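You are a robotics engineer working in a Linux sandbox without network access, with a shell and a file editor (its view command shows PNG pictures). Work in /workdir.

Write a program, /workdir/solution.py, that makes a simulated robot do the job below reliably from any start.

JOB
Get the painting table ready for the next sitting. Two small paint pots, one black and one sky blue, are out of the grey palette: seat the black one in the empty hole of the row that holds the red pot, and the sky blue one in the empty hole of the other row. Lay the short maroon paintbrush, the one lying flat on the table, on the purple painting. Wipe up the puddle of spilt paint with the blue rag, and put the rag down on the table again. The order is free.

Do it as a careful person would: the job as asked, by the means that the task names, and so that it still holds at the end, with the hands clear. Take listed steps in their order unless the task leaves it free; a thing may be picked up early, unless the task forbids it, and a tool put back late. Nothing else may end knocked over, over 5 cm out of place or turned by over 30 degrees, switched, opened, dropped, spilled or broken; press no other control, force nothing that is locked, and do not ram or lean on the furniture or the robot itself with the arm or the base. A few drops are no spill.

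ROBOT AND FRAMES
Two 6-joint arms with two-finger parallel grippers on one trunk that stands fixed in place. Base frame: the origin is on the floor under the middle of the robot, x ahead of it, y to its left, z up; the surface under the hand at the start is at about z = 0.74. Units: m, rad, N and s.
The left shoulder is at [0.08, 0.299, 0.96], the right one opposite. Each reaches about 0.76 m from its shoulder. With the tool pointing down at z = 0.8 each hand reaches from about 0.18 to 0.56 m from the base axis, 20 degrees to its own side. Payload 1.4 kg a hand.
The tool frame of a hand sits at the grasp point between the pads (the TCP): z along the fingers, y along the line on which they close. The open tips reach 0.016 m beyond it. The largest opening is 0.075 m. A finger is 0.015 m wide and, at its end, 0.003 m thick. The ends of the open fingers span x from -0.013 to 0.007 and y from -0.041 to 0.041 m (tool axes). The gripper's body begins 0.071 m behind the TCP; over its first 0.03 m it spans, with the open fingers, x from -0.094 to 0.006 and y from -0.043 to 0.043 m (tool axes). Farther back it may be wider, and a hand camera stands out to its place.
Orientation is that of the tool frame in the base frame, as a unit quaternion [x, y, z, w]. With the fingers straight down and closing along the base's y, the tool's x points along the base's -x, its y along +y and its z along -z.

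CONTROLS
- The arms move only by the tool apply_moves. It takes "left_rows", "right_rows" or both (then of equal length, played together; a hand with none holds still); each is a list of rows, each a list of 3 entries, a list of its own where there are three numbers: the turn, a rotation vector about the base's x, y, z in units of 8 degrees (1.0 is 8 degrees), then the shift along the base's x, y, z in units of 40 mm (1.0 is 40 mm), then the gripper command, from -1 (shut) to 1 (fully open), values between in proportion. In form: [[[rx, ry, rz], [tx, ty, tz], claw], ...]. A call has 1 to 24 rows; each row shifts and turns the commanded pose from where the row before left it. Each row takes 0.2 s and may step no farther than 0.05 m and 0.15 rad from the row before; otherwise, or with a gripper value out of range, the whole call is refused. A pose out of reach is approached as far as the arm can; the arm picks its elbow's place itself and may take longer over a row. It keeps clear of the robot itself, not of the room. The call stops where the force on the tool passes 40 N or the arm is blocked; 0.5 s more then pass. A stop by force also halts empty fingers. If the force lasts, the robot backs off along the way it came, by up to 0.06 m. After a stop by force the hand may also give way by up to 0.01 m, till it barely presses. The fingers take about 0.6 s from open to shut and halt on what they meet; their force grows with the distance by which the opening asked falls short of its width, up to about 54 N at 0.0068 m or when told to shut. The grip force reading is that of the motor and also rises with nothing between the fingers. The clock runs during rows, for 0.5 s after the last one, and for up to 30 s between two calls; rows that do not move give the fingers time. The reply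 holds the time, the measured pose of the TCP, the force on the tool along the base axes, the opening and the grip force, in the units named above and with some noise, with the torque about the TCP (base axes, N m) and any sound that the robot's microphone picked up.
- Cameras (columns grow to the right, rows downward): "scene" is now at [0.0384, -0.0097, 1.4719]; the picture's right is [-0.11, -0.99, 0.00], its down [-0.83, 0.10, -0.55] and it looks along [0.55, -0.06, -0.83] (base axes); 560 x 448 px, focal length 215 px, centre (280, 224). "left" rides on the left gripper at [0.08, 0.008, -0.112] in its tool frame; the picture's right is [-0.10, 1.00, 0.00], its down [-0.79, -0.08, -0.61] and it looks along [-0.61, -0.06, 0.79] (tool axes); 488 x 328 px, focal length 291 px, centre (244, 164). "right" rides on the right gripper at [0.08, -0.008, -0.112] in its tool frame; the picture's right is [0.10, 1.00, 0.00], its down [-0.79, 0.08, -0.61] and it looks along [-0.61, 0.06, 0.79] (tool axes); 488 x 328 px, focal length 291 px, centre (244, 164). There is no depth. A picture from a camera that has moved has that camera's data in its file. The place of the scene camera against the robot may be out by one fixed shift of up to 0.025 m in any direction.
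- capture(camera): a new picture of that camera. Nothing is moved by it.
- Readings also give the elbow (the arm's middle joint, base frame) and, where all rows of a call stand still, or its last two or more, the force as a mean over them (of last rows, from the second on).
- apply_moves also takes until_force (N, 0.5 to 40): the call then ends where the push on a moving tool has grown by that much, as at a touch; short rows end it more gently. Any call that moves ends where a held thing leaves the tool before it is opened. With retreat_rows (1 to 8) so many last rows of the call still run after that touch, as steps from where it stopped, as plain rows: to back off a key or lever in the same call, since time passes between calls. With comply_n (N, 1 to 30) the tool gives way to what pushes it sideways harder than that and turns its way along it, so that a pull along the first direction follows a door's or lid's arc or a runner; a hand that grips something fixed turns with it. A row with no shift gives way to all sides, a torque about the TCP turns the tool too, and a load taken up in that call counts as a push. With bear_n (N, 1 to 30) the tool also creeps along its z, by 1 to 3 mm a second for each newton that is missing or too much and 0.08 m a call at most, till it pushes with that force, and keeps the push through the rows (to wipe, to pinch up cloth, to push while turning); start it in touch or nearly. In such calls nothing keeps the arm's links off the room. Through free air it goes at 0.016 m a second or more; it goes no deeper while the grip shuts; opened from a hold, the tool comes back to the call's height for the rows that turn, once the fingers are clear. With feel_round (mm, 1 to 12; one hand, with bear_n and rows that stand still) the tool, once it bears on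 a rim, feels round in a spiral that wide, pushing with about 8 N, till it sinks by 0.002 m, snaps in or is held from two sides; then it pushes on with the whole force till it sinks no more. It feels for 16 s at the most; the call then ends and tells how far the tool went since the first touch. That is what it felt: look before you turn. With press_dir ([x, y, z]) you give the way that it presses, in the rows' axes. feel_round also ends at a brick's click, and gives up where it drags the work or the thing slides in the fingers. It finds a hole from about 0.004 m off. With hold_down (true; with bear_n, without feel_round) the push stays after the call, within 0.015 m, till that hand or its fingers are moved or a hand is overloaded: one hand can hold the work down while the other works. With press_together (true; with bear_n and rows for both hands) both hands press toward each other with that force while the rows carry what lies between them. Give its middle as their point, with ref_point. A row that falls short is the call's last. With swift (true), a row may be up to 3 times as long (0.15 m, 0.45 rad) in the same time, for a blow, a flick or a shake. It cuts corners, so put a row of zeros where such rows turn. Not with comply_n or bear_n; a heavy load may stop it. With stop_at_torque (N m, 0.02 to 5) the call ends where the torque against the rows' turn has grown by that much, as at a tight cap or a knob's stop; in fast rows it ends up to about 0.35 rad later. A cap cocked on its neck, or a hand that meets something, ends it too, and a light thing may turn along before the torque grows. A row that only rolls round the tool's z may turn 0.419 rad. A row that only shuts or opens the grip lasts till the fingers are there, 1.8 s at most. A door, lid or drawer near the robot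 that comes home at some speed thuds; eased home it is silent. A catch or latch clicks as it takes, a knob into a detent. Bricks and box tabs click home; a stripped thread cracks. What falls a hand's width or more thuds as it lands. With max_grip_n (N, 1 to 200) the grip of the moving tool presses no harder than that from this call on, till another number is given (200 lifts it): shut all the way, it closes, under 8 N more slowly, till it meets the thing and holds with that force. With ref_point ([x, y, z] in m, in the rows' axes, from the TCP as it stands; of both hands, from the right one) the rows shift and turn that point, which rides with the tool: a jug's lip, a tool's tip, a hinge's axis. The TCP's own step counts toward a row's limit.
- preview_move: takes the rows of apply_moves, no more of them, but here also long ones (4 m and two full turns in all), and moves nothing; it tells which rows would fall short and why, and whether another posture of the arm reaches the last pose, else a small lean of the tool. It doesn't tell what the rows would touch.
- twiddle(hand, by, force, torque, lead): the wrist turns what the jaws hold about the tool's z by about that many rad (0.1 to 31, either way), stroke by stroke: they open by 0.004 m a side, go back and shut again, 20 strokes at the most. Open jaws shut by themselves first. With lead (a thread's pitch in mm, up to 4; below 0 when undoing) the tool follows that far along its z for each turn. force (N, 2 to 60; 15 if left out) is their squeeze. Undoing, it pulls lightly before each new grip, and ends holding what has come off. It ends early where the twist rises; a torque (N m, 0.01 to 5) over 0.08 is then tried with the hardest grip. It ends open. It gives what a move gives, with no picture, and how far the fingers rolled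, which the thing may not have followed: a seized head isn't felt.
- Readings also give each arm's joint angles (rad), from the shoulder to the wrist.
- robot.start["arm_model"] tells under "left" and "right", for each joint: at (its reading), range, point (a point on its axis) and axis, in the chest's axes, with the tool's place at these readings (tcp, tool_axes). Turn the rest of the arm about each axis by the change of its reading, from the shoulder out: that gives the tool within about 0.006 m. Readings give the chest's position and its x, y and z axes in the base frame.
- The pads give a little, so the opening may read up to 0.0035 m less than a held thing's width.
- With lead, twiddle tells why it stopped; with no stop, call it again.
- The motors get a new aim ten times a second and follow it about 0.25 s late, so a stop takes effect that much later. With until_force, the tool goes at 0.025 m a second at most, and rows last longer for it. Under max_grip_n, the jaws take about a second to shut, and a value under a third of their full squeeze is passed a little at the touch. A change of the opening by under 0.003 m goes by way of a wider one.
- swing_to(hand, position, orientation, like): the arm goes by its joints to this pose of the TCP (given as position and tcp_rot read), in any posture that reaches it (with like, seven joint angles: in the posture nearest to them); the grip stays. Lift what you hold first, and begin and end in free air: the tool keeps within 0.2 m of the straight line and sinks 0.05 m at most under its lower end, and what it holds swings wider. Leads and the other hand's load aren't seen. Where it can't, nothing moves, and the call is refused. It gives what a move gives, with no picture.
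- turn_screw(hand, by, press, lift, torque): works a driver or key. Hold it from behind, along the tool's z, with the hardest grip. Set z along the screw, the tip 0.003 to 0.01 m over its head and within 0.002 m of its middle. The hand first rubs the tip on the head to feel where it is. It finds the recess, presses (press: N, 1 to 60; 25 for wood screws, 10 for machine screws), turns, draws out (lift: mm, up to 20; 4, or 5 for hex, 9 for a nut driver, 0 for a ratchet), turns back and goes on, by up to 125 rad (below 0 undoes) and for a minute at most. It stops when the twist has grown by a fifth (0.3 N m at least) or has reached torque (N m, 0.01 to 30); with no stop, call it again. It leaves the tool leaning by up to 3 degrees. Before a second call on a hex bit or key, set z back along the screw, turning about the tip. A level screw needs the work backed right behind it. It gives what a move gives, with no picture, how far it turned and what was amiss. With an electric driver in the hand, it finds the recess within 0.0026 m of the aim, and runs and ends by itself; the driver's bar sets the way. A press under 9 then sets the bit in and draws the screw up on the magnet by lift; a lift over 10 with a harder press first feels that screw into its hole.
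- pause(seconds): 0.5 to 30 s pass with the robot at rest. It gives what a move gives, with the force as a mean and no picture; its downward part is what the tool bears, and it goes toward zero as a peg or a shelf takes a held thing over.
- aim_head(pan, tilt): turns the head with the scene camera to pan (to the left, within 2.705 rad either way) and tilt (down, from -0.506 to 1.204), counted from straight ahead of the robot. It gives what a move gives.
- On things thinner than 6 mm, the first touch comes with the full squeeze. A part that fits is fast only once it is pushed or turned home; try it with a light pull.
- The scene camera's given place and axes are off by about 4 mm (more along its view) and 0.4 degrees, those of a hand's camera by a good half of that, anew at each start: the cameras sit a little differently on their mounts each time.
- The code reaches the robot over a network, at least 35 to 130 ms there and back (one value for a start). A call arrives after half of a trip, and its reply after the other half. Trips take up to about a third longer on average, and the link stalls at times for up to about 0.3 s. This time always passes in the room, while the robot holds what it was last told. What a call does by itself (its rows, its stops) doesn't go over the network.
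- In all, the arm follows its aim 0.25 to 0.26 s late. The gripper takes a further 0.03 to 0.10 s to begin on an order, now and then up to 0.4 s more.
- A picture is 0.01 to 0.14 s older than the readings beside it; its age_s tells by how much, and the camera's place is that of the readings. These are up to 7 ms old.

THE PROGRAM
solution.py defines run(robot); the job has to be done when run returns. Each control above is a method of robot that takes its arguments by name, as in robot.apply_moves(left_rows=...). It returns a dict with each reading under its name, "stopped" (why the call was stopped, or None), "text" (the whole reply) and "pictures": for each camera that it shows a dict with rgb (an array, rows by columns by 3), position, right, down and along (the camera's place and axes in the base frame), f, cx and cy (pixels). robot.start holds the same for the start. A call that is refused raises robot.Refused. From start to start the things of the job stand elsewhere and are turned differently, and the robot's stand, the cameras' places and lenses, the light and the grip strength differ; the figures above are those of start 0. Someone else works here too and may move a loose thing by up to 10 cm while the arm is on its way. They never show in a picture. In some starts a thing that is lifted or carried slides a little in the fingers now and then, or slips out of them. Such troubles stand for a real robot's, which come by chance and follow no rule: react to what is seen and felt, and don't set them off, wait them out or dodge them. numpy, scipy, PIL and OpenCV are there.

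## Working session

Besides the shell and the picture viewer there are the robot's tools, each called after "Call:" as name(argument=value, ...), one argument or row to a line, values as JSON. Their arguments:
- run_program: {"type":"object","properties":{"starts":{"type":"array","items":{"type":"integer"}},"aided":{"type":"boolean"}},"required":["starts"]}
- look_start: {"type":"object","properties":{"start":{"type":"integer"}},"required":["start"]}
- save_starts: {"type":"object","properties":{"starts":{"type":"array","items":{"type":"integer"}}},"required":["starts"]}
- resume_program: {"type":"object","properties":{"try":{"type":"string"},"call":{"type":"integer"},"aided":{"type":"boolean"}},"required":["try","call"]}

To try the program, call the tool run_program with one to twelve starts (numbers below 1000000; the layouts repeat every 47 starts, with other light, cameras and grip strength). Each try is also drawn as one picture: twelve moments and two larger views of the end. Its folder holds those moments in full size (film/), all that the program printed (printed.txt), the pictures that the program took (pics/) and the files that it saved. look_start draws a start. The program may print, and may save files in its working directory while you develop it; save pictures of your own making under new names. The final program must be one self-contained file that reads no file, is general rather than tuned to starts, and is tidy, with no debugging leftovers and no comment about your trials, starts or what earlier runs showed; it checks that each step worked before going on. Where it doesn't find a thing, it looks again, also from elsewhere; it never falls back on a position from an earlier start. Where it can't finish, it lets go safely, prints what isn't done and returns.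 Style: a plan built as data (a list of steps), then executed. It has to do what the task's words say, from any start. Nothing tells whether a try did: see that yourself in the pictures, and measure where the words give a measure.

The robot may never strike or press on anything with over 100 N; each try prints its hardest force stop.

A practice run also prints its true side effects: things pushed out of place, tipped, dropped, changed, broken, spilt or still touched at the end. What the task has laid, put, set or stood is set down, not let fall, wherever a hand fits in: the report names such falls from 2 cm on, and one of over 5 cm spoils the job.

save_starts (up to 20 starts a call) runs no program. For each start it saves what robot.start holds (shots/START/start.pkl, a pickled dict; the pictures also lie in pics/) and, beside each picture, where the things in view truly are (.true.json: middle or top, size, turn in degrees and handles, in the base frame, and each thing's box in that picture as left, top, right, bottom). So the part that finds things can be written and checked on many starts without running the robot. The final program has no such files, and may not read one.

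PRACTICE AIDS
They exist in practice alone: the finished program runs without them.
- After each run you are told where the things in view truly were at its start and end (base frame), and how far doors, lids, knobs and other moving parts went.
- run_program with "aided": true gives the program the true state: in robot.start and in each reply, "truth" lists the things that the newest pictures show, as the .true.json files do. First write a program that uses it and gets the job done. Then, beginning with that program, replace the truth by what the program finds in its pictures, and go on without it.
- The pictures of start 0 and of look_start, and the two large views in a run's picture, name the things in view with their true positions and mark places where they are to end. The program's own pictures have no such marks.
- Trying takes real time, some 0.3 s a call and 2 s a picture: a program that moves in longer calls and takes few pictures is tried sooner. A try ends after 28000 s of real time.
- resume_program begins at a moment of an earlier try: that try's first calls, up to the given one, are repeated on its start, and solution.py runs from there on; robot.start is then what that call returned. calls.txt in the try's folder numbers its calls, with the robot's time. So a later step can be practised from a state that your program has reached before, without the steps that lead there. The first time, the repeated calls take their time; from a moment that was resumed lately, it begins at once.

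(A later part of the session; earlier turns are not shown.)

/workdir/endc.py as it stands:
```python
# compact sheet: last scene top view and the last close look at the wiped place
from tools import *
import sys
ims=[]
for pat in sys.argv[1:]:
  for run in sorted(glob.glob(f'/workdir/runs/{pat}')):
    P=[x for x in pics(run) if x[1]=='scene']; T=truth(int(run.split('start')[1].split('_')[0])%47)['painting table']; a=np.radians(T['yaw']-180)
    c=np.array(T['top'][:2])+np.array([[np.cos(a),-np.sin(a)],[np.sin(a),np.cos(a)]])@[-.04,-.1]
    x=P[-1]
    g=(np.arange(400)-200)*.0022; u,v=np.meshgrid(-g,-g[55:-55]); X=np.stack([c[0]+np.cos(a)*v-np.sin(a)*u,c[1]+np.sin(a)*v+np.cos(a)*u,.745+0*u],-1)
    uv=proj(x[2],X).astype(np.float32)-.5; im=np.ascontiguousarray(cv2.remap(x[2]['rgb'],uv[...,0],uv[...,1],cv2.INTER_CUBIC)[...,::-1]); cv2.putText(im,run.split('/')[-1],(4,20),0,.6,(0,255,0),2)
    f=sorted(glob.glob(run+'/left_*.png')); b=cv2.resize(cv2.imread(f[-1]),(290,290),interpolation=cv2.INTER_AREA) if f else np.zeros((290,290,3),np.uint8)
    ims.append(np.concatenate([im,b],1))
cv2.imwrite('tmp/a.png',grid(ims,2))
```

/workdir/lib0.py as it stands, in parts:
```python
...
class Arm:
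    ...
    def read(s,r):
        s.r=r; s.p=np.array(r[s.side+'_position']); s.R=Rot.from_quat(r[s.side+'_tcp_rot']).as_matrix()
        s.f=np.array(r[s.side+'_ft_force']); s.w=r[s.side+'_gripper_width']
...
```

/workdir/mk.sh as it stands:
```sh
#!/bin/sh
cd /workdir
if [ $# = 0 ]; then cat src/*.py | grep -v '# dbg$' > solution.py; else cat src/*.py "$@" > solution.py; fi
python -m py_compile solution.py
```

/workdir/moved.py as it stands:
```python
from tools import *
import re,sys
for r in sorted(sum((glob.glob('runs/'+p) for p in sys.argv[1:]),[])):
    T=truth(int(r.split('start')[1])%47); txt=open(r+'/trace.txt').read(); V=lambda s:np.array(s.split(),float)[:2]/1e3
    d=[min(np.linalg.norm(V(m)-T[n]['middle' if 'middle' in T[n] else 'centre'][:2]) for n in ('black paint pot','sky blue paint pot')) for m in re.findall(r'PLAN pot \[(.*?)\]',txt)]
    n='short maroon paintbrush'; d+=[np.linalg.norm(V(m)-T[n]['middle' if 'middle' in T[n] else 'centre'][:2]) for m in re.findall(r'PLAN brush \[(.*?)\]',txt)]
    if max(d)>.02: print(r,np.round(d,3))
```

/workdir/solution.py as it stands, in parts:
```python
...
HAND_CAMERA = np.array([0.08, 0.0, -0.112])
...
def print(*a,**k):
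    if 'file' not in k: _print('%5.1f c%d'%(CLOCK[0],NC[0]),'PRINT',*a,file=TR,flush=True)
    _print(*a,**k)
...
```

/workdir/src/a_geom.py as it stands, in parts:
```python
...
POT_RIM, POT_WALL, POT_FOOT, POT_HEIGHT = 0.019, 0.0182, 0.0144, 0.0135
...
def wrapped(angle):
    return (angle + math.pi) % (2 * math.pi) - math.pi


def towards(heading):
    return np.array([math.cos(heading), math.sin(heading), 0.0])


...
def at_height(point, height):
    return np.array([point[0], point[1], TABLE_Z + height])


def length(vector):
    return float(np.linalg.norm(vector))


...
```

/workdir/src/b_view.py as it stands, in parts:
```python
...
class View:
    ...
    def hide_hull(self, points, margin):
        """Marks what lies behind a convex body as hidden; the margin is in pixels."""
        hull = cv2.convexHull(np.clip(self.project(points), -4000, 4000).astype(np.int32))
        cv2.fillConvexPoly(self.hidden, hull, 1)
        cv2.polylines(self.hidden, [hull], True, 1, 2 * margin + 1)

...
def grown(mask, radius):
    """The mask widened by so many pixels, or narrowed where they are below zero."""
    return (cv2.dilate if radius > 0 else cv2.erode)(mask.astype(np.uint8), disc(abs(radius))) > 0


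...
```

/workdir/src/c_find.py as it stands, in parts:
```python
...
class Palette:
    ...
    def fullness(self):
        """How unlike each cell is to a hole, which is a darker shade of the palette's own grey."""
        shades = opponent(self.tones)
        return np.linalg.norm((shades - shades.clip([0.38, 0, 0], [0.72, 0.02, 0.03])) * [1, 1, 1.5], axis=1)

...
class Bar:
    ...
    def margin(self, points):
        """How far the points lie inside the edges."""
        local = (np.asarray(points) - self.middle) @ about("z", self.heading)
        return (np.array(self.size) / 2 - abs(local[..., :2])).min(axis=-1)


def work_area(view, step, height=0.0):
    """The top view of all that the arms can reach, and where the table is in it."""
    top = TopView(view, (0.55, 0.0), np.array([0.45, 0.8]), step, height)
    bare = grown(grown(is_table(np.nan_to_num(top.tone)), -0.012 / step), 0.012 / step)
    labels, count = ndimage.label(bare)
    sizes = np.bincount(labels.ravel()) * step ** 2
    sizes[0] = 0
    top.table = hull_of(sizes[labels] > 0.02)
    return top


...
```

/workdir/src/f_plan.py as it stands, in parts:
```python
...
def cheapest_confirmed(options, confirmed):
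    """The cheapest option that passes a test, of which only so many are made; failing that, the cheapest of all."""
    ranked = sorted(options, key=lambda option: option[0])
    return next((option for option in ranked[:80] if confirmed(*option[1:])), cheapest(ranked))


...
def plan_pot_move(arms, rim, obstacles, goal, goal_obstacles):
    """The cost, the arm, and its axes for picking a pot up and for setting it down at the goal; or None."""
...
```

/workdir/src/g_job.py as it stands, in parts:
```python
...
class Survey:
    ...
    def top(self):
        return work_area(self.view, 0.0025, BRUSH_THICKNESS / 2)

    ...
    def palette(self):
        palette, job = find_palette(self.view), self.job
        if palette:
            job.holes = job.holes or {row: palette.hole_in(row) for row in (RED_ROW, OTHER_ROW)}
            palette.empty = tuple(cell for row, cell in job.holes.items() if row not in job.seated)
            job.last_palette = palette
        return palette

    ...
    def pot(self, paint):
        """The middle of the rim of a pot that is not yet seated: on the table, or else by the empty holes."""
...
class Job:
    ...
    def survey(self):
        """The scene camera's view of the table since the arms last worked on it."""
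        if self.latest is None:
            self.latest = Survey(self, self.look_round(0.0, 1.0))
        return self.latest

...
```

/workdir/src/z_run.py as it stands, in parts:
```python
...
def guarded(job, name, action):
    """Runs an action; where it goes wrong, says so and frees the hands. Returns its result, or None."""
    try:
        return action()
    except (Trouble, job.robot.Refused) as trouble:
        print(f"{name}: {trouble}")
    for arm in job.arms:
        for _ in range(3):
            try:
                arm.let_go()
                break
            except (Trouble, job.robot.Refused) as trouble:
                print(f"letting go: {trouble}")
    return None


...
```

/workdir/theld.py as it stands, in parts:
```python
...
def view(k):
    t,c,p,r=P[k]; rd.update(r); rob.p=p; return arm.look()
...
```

```bash
cd /workdir; python moved.py '028*'; for r in runs/028_*; do echo "${r##*start}: left" $(grep -h "paint left" $r/trace.txt | awk '{print $NF}') "grips" $(grep -c "0.000 -> 0.03" $r/trace.txt) "held" $(grep -c held $r/trace.txt) $(grep -h "laid? True" $r/trace.txt | tail -1 | grep -o '\[[-0-9. ]*\]$'); done; python endc.py '028*'; python -c "
import cv2; a=cv2.imread('tmp/a.png'); cv2.imwrite('tmp/a.png',cv2.resize(a,None,fx=.8,fy=.8,interpolation=cv2.INTER_AREA))"; sed -n '/PLAN pot/,/at hole/p' runs/028_start834820/trace.txt | grep -v "held\|pot \[.*guess" | cut -c1-110 | head -48
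```

```text
376951: left 27 grips 2 held 8 [71.9 67.8]
47001: left 78 grips 2 held 9 [87.6 56.8]
470042: left 35 grips 3 held 12 [73.2 76.1]
556787: left 164 0 grips 2 held 9 [71.4 77.6]
654159: left 57 grips 2 held 11 [89.1 83.2]
684704: left 23 grips 2 held 9 [70.6 85.1]
724985: left 47 grips 2 held 10 [93.3 45.4]
778820: left 140 grips 2 held 10 [82.7 86.7]
834820: left 79 grips 2 held 10 [59.7 83.7]
883388: left 84 grips 2 held 12 [52.8 88.1]
940031: left 17 grips 2 held 9 [48.4 91.8]
989230: left 172 46 grips 2 held 11 [43.0 61.2]
 30.4 c47 PLAN pot [227.0 225.0 753.5] [494.2 306.9 765.5] 1.92 left h-1.12 t-0.21 l0.00 h-1.58 t-0.21 l0.00
 51.4 c54 settle [227.2 225.7 780.1] err [1.3 -0.0 0.7] lag [1.4 -2.0 2.3]
 53.5 c57 settle [226.1 225.6 762.9] err [-0.6 1.2 -0.5] lag [2.2 0.1 1.7]
 56.3 c59 grip left 0.000 -> 0.0346 17.4 [225.4 226.6 762.3]
 61.5 c63  p7 palette [-1.4 -0.2 -0.2][3.1 -4.9 -0.3] 182 159
 66.1 c65 settle [490.7 310.8 784.4] err [-0.2 -0.4 -0.7] lag [2.4 -3.1 2.0]
 66.1 c66  p8 palette [-1.7 -0.4 -0.1][2.7 -4.1 -0.5] 145 136
 69.6 c68 settle [491.2 310.0 780.5] err [-0.1 0.2 0.3] lag [2.6 -2.2 4.1]
 69.6 c69  p9 palette [-1.7 -0.3 -0.1][2.8 -3.9 -0.5] 134 122
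 73.8 c72 touch [491.0 309.7 775.7] err [-0.7 0.9 -2.8] lag [1.9 -0.9 5.2] f 4.0
 73.8 c73  p10 palette [-1.2 0.0 -0.3][3.0 -4.1 0.2] 122 103
 77.0 c74 grip left 0.045 -> 0.0445 0.1 [491.8 310.2 772.8]
 79.9 c78  p11 palette [-1.5 -0.2 0.7][-1.2 -6.4 -1.2] 193 174
 79.9 c78    at hole [-0.3 -0.2 -1.7][0.1 -0.6]
 92.3 c84 PLAN pot [393.0 229.0 753.5] [493.3 265.9 765.5] 0.68 left h-0.21 t0.07 l0.00 h-0.78 t0.07 l0.00
110.2 c91 settle [392.2 230.0 778.7] err [-0.5 -0.4 -1.0] lag [1.9 -3.1 2.2]
111.4 c93 settle [392.5 229.9 762.3] err [-0.8 0.2 1.2] lag [1.1 -2.9 3.4]
114.2 c95 grip left 0.000 -> 0.0345 19.5 [392.0 230.7 763.6]
118.2 c100  p17 palette [-0.9 -0.2 0.3][-0.2 -4.8 1.1] 253 205
122.9 c102 settle [493.6 270.4 785.9] err [-1.8 1.1 -3.5] lag [1.1 0.2 2.7]
122.9 c103  p18 palette [-0.9 -0.1 0.6][0.0 -3.7 0.4] 164 136
125.9 c105 settle [493.7 269.0 782.2] err [-0.6 0.5 0.9] lag [-0.5 1.8 4.0]
125.9 c106  p19 palette [-0.7 -0.3 0.7][-0.0 -2.6 0.2] 174 149
128.8 c108 touch [493.7 267.8 777.5] err [-0.0 0.8 -0.3] lag [-0.3 2.5 4.1] f 1.2
128.8 c109  p20 palette [-0.5 -0.2 0.7][-0.3 -2.8 0.3] 143 121
132.5 c110 grip left 0.045 -> 0.0446 0.1 [493.8 268.9 777.4]
135.6 c114  p21 palette [-0.7 0.1 0.5][-0.7 -5.4 1.0] 127 107
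135.6 c114    at hole [-0.5 0.2 1.1][0.2 -1.4]
```

View /workdir/tmp/a.png

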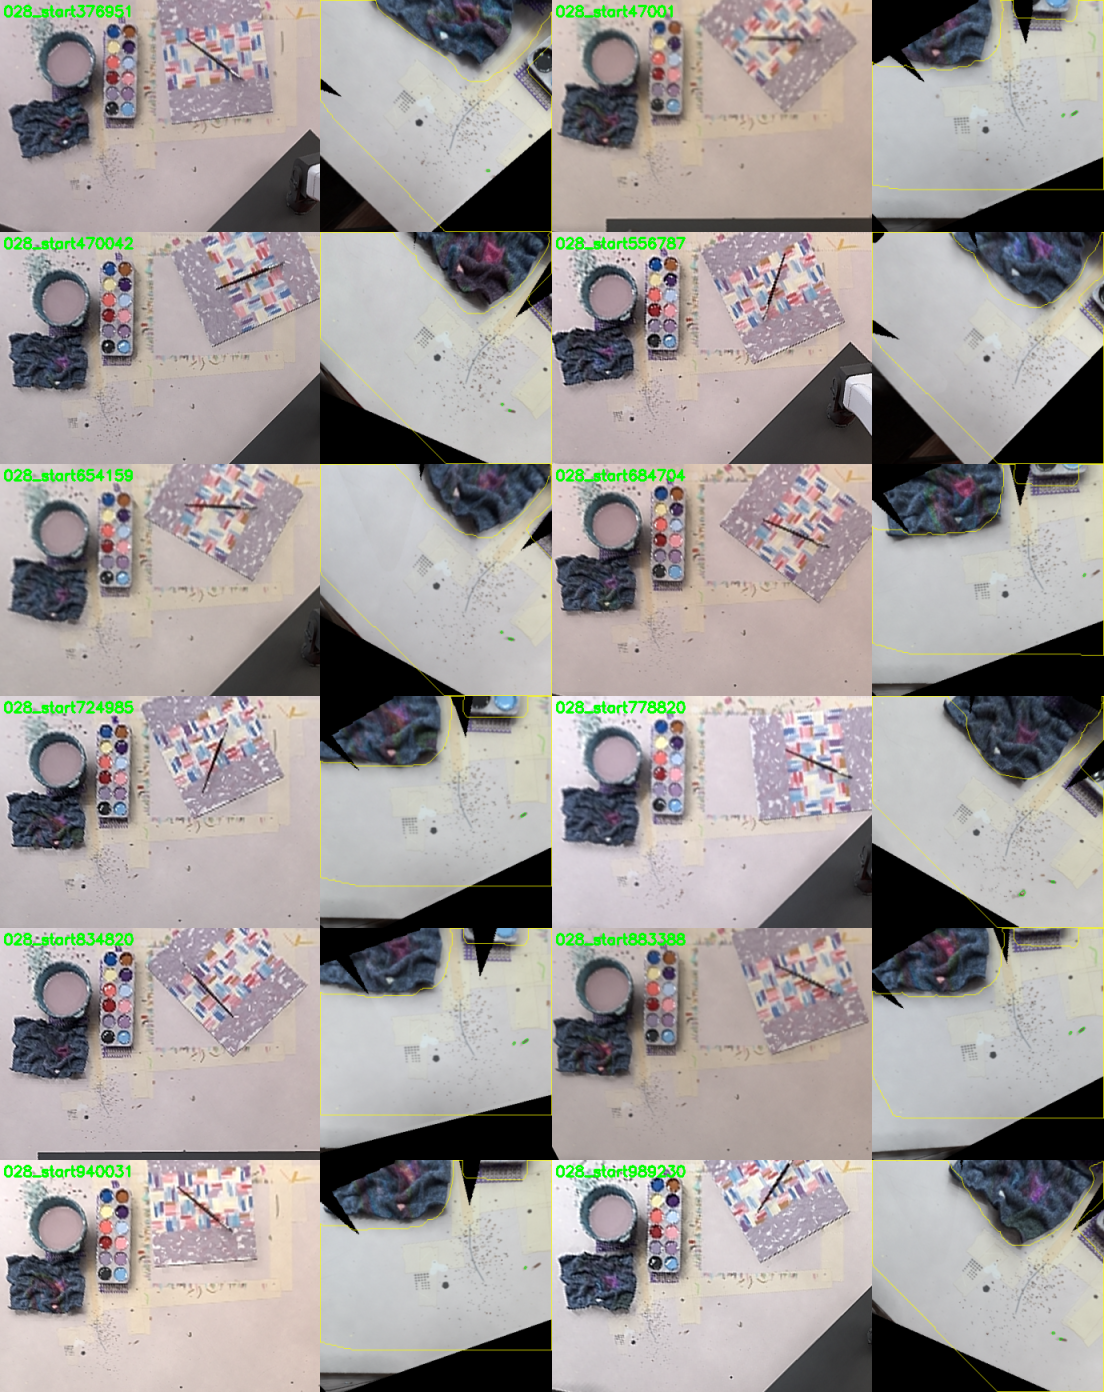

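```bash
cd /workdir; grep -h "brush\|laid" runs/021_start194/trace.txt | cut -c1-190 | uniq -f2 | head -14; sed -n '/^class BrushGrasp/,/^def spiral_over/p' src/f_plan.py
```

```text
190.6 c124 laid? False [251.4 -0.8 744.5] h0.10 L200 0.45 [-206.1 -83.5]
190.6 c125 PLAN brush [251.4 -0.8 744.5] h0.10 L200 on [714.0 -86.9 744.0] h0.75 L349 ('right', np.float64(0.1), -0.25, 0.0, 0.0)
207.8 c129  p24 brush [250.7 13.3 744.5] h0.05 L200 0.45 [269.8 14.2 744.5] h0.05 L153
209.5 c131  p25 brush [250.8 12.1 744.5] h0.05 L200 0.43 [259.3 12.6 744.5] h0.05 L128
246.0 c157 laid? False [703.6 -81.4 744.5] h1.58 L200 0.45 [-13.9 132.5]
246.0 c157 PLAN brush [703.6 -81.4 744.5] h1.58 L200 on [666.6 -4.6 744.0] h0.75 L349 None
246.0 c157 PRINT lay the brush on the painting: no grasp takes the brush to the painting
246.0 c157 laid? False [703.6 -81.4 744.5] h1.58 L200 0.45 [-13.9 132.5]
246.0 c157 PLAN brush [703.6 -81.4 744.5] h1.58 L200 on [666.6 -4.6 744.0] h0.75 L349 None
246.0 c157 PRINT lay the brush on the painting: no grasp takes the brush to the painting
246.0 c157 laid? False [703.6 -81.4 744.5] h1.58 L200 0.45 [-13.9 132.5]
246.0 c157 PLAN brush [703.6 -81.4 744.5] h1.58 L200 on [666.6 -4.6 744.0] h0.75 L349 None
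246.0 c157 PRINT lay the brush on the painting: no grasp takes the brush to the painting
246.0 c157 laid? False [703.6 -81.4 744.5] h1.58 L200 0.45 [-13.9 132.5]
class BrushGrasp:
    """How the hand holds the brush: its heading along it, its tilt and lean, and how far ahead the middle is."""
    arm: Arm
    heading: float
    tilt: float
    lean: float
    ahead: float

    def pose(self, middle, heading, lean):
        axes = tool_axes(heading, self.tilt, lean)
        return middle - self.ahead * towards(heading) - axes @ BRUSH_IN_HAND, axes


def plan_laying(grasp, painting, start):
    """The cost and the hand's pose, reached from a start, that lay the brush well inside the painting's edges; or None."""
    grid = np.array([(x, y, 0) for x in np.arange(-0.16, 0.161, 0.01) for y in np.arange(-0.13, 0.131, 0.01)])
    middles = at_height(painting.middle, PAINTING_TOP + BRUSH_THICKNESS / 2) + grid @ about("z", painting.heading).T
    chain, options = grasp.arm.chain, []
    for heading in painting.heading + np.arange(24) * math.pi / 12:
        half = towards(heading) * BRUSH_LENGTH / 2
        margins = np.minimum(painting.margin(middles + half), painting.margin(middles - half))
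        margins = np.minimum(margins + 0.01, painting.margin(middles))
        costs = 12 * np.maximum(0.07 - margins, 0) + 60 * np.maximum(0.025 - margins, 0) + 3 * np.linalg.norm(grid, axis=1)
        for lean in (0.0, 0.3, -0.3, 0.55, -0.55, 0.72, -0.72):
            positions, axes = grasp.pose(middles, heading, lean)
            allowed = chain.reaches(positions, axes, 0.1) & (painting.margin(middles) > 0.01)
            if allowed.any():
                best = np.argmin(np.where(allowed, costs, np.inf))
                turning = abs(wrapped(heading - grasp.heading))
                options.append((costs[best] + 0.8 * abs(lean) + 0.05 * turning, positions[best], axes))
    ranked = sorted(options, key=lambda option: option[0])[:12]
    return next((option for option in ranked if chain.open_path(start, (option[1] + LIFT * UP, option[2]))), None)


def plan_brush_move(arms, brush, obstacles, painting):
    """The grasp from which the brush can be laid best, or None."""
    grasps = []
    for arm, flip, tilt, lean, ahead in itertools.product(arms, (0, math.pi), (0.0, 0.25, 0.5, 0.7, -0.25, -0.5),
                                                          (0.0, 0.25, -0.25), (0.0, 0.03, 0.055, -0.03, -0.055)):
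        grasp = BrushGrasp(arm, brush.heading + flip, tilt, lean, ahead)
        position, axes = grasp.pose(brush.middle, grasp.heading, lean)
        cost = tightness(arm.chain, position, axes) + 0.6 * abs(tilt) + 2 * abs(lean) + 10 * abs(ahead)
        if cost < math.inf:
            grasps.append((cost + 80 * max(0.012 - finger_room(position, axes, BRUSH_OPENING, obstacles), 0), grasp))
    plans = []
    for cost, grasp in sorted(grasps, key=lambda option: option[0]):
        if len(plans) >= 12 and cost >= cheapest(plans)[0]:
            break
        position, axes = grasp.pose(brush.middle, grasp.heading, grasp.lean)
        if laying := plan_laying(grasp, painting, (position + LIFT * UP, axes)):
            plans.append((cost + laying[0], grasp))
    best = cheapest_confirmed(plans, lambda grasp: grasp.arm.gets_to(*grasp.pose(brush.middle, grasp.heading, grasp.lean)))


def spiral_over(spill):
```

```bash
cd /workdir; cp -r src src_old6; ./mk.sh; wc solution.py; python -m pyflakes solution.py 2>&1 | head; python - <<'E'
import ast,re,collections
src=open('/workdir/solution.py').read(); t=ast.parse(src)
uses=collections.Counter(re.findall(r'\w+',src))
defs=set()
for n in ast.walk(t):
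    if isinstance(n,(ast.FunctionDef,ast.ClassDef)): defs.add(n.name)
    if isinstance(n,ast.Name) and isinstance(n.ctx,ast.Store): defs.add(n.id)
    if isinstance(n,ast.Attribute) and isinstance(n.ctx,ast.Store): defs.add(n.attr)
    if isinstance(n,ast.alias): defs.add(n.asname or n.name)
print('once:',[d for d in defs if uses[d]<2])
for f in ast.walk(t):
    if isinstance(f,ast.FunctionDef):
        loads={n.id for n in ast.walk(f) if isinstance(n,ast.Name) and isinstance(n.ctx,ast.Load)}
        st={n.id for n in ast.walk(f) if isinstance(n,ast.Name) and isinstance(n.ctx,ast.Store)}|{a.arg for a in f.args.args}
        u=st-loads-{'_','self'}
        if u: print(f.name,u)
attrs_st={n.attr for n in ast.walk(t) if isinstance(n,ast.Attribute) and isinstance(n.ctx,ast.Store)}
attrs_ld={n.attr for n in ast.walk(t) if isinstance(n,ast.Attribute) and isinstance(n.ctx,ast.Load)}
print('attrs never read',attrs_st-attrs_ld)
print('long',collections.Counter(len(l) for l in src.split('\n') if len(l)>120))
print([l.strip() for l in src.split('\n') if '#' in l and not l.startswith('# ---')])
print(re.findall(r'.*(?:dbg|\.info|open\(|truth|import ).*',src))
E
sed -n 1,45p solution.py
```

```text
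 1751 10154 84586 solution.py
python3.13: No module named pyflakes
once: []
work_area {'count'}
attrs never read set()
long Counter({121: 7, 123: 5, 127: 2, 124: 2, 122: 1, 125: 1})
['# Sizes of the things (m); heights are above the table.', '# The robot: places in the tool frame, and the plate that carries both arms in the base frame.', 'FEW_DROPS = 160  # square millimetres of smear']
['import copy', 'import itertools', 'import math', 'import re', 'from dataclasses import dataclass, replace', 'from functools import cached_property', 'import cv2', 'import numpy as np', 'from scipy import ndimage', 'from scipy.optimize import minimize', 'from scipy.spatial import KDTree', 'from scipy.spatial.transform import Rotation']
"""Gets the painting table ready: seats two pots, lays the brush on the painting, wipes up the spill."""
import copy
import itertools
import math
import re
from dataclasses import dataclass, replace
from functools import cached_property

import cv2
import numpy as np
from scipy import ndimage
from scipy.optimize import minimize
from scipy.spatial import KDTree
from scipy.spatial.transform import Rotation

# Sizes of the things (m); heights are above the table.
TABLE_Z = 0.74
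POT_RIM, POT_WALL, POT_FOOT, POT_HEIGHT = 0.019, 0.0182, 0.0144, 0.0135
CELL_PITCH, HOLE_RADIUS = 0.042, 0.0185
PALETTE_SIZE, PALETTE_TOP, SEATED_RIM = (0.256, 0.089), 0.015, 0.0185
BRUSH_LENGTH, BRUSH_THICKNESS = 0.2, 0.009
PAINTING_SIZE, PAINTING_TOP = (0.349, 0.283), 0.004

# The robot: places in the tool frame, and the plate that carries both arms in the base frame.
MAX_OPENING = 0.075
FINGER_END = np.array([(-16.0, 0, 1.7), (-4.4, 0, 14.5), (5.8, 0, 14.5), (6.5, 2.4, 14.8), (6.3, 5.6, -2.0)]) / 1000
FINGER_ROOT = np.array([(9, 22, -45), (9, 25, -65), (-45, 0, -35), (9, 0, -70)]) / 1000
HAND_CAMERA = np.array([0.08, 0.0, -0.112])
HAND_BODY = np.array([(0.094, y, -0.12) for y in (-0.02, 0.02)] + [(0.075, 0, -0.095), (0.04, 0, -0.15)]
                     + [(x, y, -0.075) for x in (0.006, -0.094) for y in (-0.05, 0.05)]
                     + [(-0.044 + x, y, -0.17) for x in (-0.035, 0.035) for y in (-0.035, 0.035)])
PLATE_LOW, PLATE_HIGH = np.array([-0.08, -0.42, 0.87]), np.array([0.15, 0.42, 0.9])

UP = np.array([0.0, 0.0, 1.0])


class Trouble(Exception):
    """A step did not come out as planned."""


# ---------------------------------------------------------------- geometry

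def turn(vector):
    return Rotation.from_rotvec(vector).as_matrix()
```

```bash
cd /workdir; awk 'length>120 && !/# dbg$/ {print FILENAME":"FNR": "$0}' src/*.py; grep -n '"""' solution.py | grep -i "start \|trial\|earlier\|run \|showed\|found that" | cut -c1-160
```

```text
src/a_geom.py:167:             return np.array([length(out), heading_of(out), position[2], wrapped(heading - heading_of(out)), -tilt, lean])
src/a_geom.py:180:         return next((path for path in paths if all(self.reaches(*path(share), 0.03) for share in np.arange(1, 14) / 14)), None)
src/b_view.py:128:         result = cv2.warpAffine(image, np.c_[spin, shift], (count, count), flags=cv2.INTER_LINEAR | cv2.WARP_INVERSE_MAP,
src/b_view.py:180:             weights = strength / (1 + ((found - jacobian @ change) / max(width, 0.6)) ** 2) ** 2 / max(reach / 2, 1) ** 2
src/c_find.py:84:     covered = ndimage.binary_fill_holes(~is_table(np.nan_to_num(top.tone)) & top.seen & grown(top.table, -0.01 / top.step))
src/d_hide.py:13:         for a, b, radius in ((shoulder, elbow, 0.05), (elbow, wrist, 0.055), (wrist, centre, 0.06), (centre, palm, 0.06),
src/d_hide.py:48:     view.hide_hull(position + np.array(list(itertools.product((0.009, -0.1), (-0.08, 0.08), (-0.06, -0.075)))) @ axes.T, 4)
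src/d_track.py:36:                      method="Nelder-Mead", options={"initial_simplex": guess / scale + np.r_[np.eye(6), np.zeros((1, 6))],
src/d_track.py:110:     if line is None or line.margin(grip) < -0.03 or abs((grip - line.middle) @ towards(line.heading)) > line.size[0] / 2:
src/f_plan.py:14:     ends = np.array([(x, side * (opening / 2 + 0.002), z) for side in (-1, 1) for x, z in ((0.006, 0.016), (-0.004, 0.007))])
src/f_plan.py:56:         start, end = ((point - hand @ RIM_IN_HAND + LIFT * UP, hand) for point, hand in ((rim, axes), (goal, goal_axes)))
src/f_plan.py:77:     """The cost and the hand's pose, reached from a start, that lay the brush well inside the painting's edges; or None."""
src/f_plan.py:85:         costs = 12 * np.maximum(0.07 - margins, 0) + 60 * np.maximum(0.025 - margins, 0) + 3 * np.linalg.norm(grid, axis=1)
src/f_plan.py:114:     best = cheapest_confirmed(plans, lambda grasp: grasp.arm.gets_to(*grasp.pose(brush.middle, grasp.heading, grasp.lean)))
src/g_job.py:74:                 taken = np.any([top.near(palette.cell(i), 0.015) for i in range(len(CELLS)) if i not in palette.empty], axis=0)
src/g_job.py:123:         for arm, (x, inward, tilt) in itertools.product(self.arms, ((0.4, 0.5, 0.1), (0.24, 0.7, -0.3), (0.24, 0.0, -0.3))):
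src/g_job.py:349:     if row in job.seated and palette and palette.fullness()[job.holes[row]] < 0.05 and job.survey.pot(paint) is not None:
src/g_job.py:363:         plan = length(spot - rim) > 0.03 and plan_pot_move(job.arms, rim, obstacles, at_height(spot, POT_HEIGHT), obstacles)
```

```bash
cd /workdir; cp solution.py tmp/before.py; python - <<'E'
def brk(f,n,at,indent,pre='',post=''):
    L=open('src/'+f).read().split('\n'); l=L[n-1]; i=l.index(at)
    col=indent if isinstance(indent,int) else l.index(indent)+len(indent)
    L[n-1]=l[:i].rstrip()+'\n'+' '*col+l[i:]
    open('src/'+f,'w').write('\n'.join(L))
def sub(f,a,b):
    s=open('src/'+f).read(); assert s.count(a)==1,(f,a); open('src/'+f,'w').write(s.replace(a,b))
# from the bottom of each file up
brk('a_geom.py',180,'if all(self','next((')
brk('a_geom.py',167,'wrapped(heading','np.array([')
sub('b_view.py','''            weights = strength / (1 + ((found - jacobian @ change) / max(width, 0.6)) ** 2) ** 2 / max(reach / 2, 1) ** 2
''','''            weights = (strength / (1 + ((found - jacobian @ change) / max(width, 0.6)) ** 2) ** 2
                       / max(reach / 2, 1) ** 2)
''')
sub('b_view.py','''(count, count), flags=cv2.INTER_LINEAR | cv2.WARP_INVERSE_MAP,
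                                borderValue''','''(count, count),
                                flags=cv2.INTER_LINEAR | cv2.WARP_INVERSE_MAP, borderValue''')
brk('c_find.py',84,'& grown(top.table','fill_holes(')
sub('c_find.py','labels, count = ndimage.label(bare)','labels, _ = ndimage.label(bare)')
sub('d_hide.py','''    view.hide_hull(position + np.array(list(itertools.product((0.009, -0.1), (-0.08, 0.08), (-0.06, -0.075)))) @ axes.T, 4)''',
'''    body = np.array(list(itertools.product((0.009, -0.1), (-0.08, 0.08), (-0.06, -0.075))))
    view.hide_hull(position + body @ axes.T, 4)''')
sub('d_track.py','''    if line is None or line.margin(grip) < -0.03 or abs((grip - line.middle) @ towards(line.heading)) > line.size[0] / 2:
''','''    if (line is None or line.margin(grip) < -0.03
            or abs((grip - line.middle) @ towards(line.heading)) > line.size[0] / 2):
''')
sub('d_track.py','''options={"initial_simplex": guess / scale + np.r_[np.eye(6), np.zeros((1, 6))],
                                                    "xatol": 0.1, "fatol": 0.002})''','''
                     options={"initial_simplex": guess / scale + np.r_[np.eye(6), np.zeros((1, 6))],
                              "xatol": 0.1, "fatol": 0.002})''')
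sub('d_track.py','method="Nelder-Mead", \n','method="Nelder-Mead",\n')
brk('f_plan.py',114,'lambda grasp','cheapest_confirmed(')
sub('f_plan.py','''costs = 12 * np.maximum(0.07 - margins, 0) + 60 * np.maximum(0.025 - margins, 0) + 3 * np.linalg.norm(grid, axis=1)''','''costs = (12 * np.maximum(0.07 - margins, 0) + 60 * np.maximum(0.025 - margins, 0)
                 + 3 * np.linalg.norm(grid, axis=1))''')
sub('f_plan.py',"The cost and the hand's pose, reached from a start, that lay the brush well inside the painting's edges; or None.","The cost and the hand's pose, reached from a given one, that lay the brush well inside the painting; or None.")
brk('f_plan.py',56,'for point, hand','end = (')
brk('f_plan.py',14,'for side in','np.array([')
brk('g_job.py',363,'obstacles)','plan_pot_move(') if False else None
sub('g_job.py','''        plan = length(spot - rim) > 0.03 and plan_pot_move(job.arms, rim, obstacles, at_height(spot, POT_HEIGHT), obstacles)''','''        plan = (length(spot - rim) > 0.03
                and plan_pot_move(job.arms, rim, obstacles, at_height(spot, POT_HEIGHT), obstacles))''')
sub('g_job.py','''    if row in job.seated and palette and palette.fullness()[job.holes[row]] < 0.05 and job.survey.pot(paint) is not None:''','''    if (row in job.seated and palette and palette.fullness()[job.holes[row]] < 0.05
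            and job.survey.pot(paint) is not None):''')
brk('g_job.py',123,'((0.4, 0.5','itertools.product(')
brk('g_job.py',74,'for i in range','np.any([')
E
sed -n 10,16p src/d_hide.py
```

```text
        position, axes = arm.pose
        (shoulder, elbow, wrist, centre, _), _ = arm.chain.links(arm.chain.joints(position, axes))
        palm = position + axes @ [-0.044, 0, -0.09]
        for a, b, radius in ((shoulder, elbow, 0.05), (elbow, wrist, 0.055), (wrist, centre, 0.06), (centre, palm, 0.06),
                             (palm, position, 0.055), (palm, position + axes @ HAND_CAMERA, 0.025)):
            view.hide_hull(np.r_[a + radius * ball, b + radius * ball], 2)
    view.balance()
```

```bash
cd /workdir; python - <<'E'
s=open('src/d_hide.py').read()
a='''(wrist, centre, 0.06), (centre, palm, 0.06),
                             (palm, position, 0.055), (palm, position + axes @ HAND_CAMERA, 0.025)):'''
assert a in s
s=s.replace(a,'''(wrist, centre, 0.06),
                             (centre, palm, 0.06), (palm, position, 0.055),
                             (palm, position + axes @ HAND_CAMERA, 0.025)):''')
open('src/d_hide.py','w').write(s)
E
./mk.sh; awk 'length>120' solution.py; python - <<'E'
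import ast,difflib
a,b=(ast.unparse(ast.parse(open(f).read())).split('\n') for f in ('/workdir/tmp/before.py','/workdir/solution.py'))
print('\n'.join(l[:170] for l in difflib.unified_diff(a,b,n=0,lineterm='') if l[0] in '+-'))
E
sed -n '/^def hide_gripper/,/^def palette_outline/p' solution.py | head -24; md5sum solution.py; python -c "
print([(n,n%47) for n in (330+0,1000,2011,3015,4009,5020,6037,7007,8008,9038,10012,11031)])"
```

```text
--- 
+++ 
-    labels, count = ndimage.label(bare)
+    labels, _ = ndimage.label(bare)
-    view.hide_hull(position + np.array(list(itertools.product((0.009, -0.1), (-0.08, 0.08), (-0.06, -0.075)))) @ axes.T, 4)
+    body = np.array(list(itertools.product((0.009, -0.1), (-0.08, 0.08), (-0.06, -0.075))))
+    view.hide_hull(position + body @ axes.T, 4)
-    """The cost and the hand's pose, reached from a start, that lay the brush well inside the painting's edges; or None."""
+    """The cost and the hand's pose, reached from a given one, that lay the brush well inside the painting; or None."""
def hide_gripper(view, position, axes, opening):
    for sign in (-1, 1):
        view.hide_hull(position + on_finger(np.r_[FINGER_END, FINGER_ROOT], opening, sign) @ axes.T, 4)
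    body = np.array(list(itertools.product((0.009, -0.1), (-0.08, 0.08), (-0.06, -0.075))))
    view.hide_hull(position + body @ axes.T, 4)


def palette_outline(view, palette):
4a4879043e8a556c387cb3d7d10b3b71  solution.py
[(330, 1), (1000, 13), (2011, 37), (3015, 7), (4009, 14), (5020, 38), (6037, 21), (7007, 4), (8008, 18), (9038, 14), (10012, 1), (11031, 33)]
```

```bash
cd /workdir; python - <<'E'
s=open('src/z_run.py').read()
s=s.replace('''    try:
        return action()
    except (Trouble, job.robot.Refused) as trouble:
''','''    setbacks = (Trouble, job.robot.Refused, ValueError, IndexError)
    try:
        return action()
    except setbacks as trouble:
''').replace("            except (Trouble, job.robot.Refused) as trouble:","            except setbacks as trouble:")
open('src/z_run.py','w').write(s)
E
./mk.sh; tail -38 solution.py; md5sum solution.py; cp solution.py final_v1.py
```

```text
    Step("lay the brush on the painting", lay_brush, brush_is_laid),
    Step("wipe up the puddle and put the rag down", wipe_puddle, puddle_is_gone, tries=5),
]


def guarded(job, name, action):
    """Runs an action; where it goes wrong, says so and frees the hands. Returns its result, or None."""
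    setbacks = (Trouble, job.robot.Refused, ValueError, IndexError)
    try:
        return action()
    except setbacks as trouble:
        print(f"{name}: {trouble}")
    for arm in job.arms:
        for _ in range(3):
            try:
                arm.let_go()
                break
            except setbacks as trouble:
                print(f"letting go: {trouble}")
    return None


def run(robot):
    job = Job(robot)
    tries = {step.name: step.tries for step in PLAN}

    def open_steps():
        return (step for step in PLAN if not guarded(job, step.name, lambda: step.is_done(job, *step.arguments)))

    while step := next((step for step in open_steps() if tries[step.name]), None):
        tries[step.name] -= 1
        guarded(job, step.name, lambda: step.do(job, *step.arguments))
        if not all(arm.parked for arm in job.arms):
            job.latest = None
    undone = [step.name for step in open_steps()]
    for arm in job.arms:
        guarded(job, "clear the hands", arm.park)
    print("Not done: " + "; ".join(undone) if undone else "The painting table is ready.")
21f8c8ca389f95b4c8ac7c3269c9ec7f  solution.py
```

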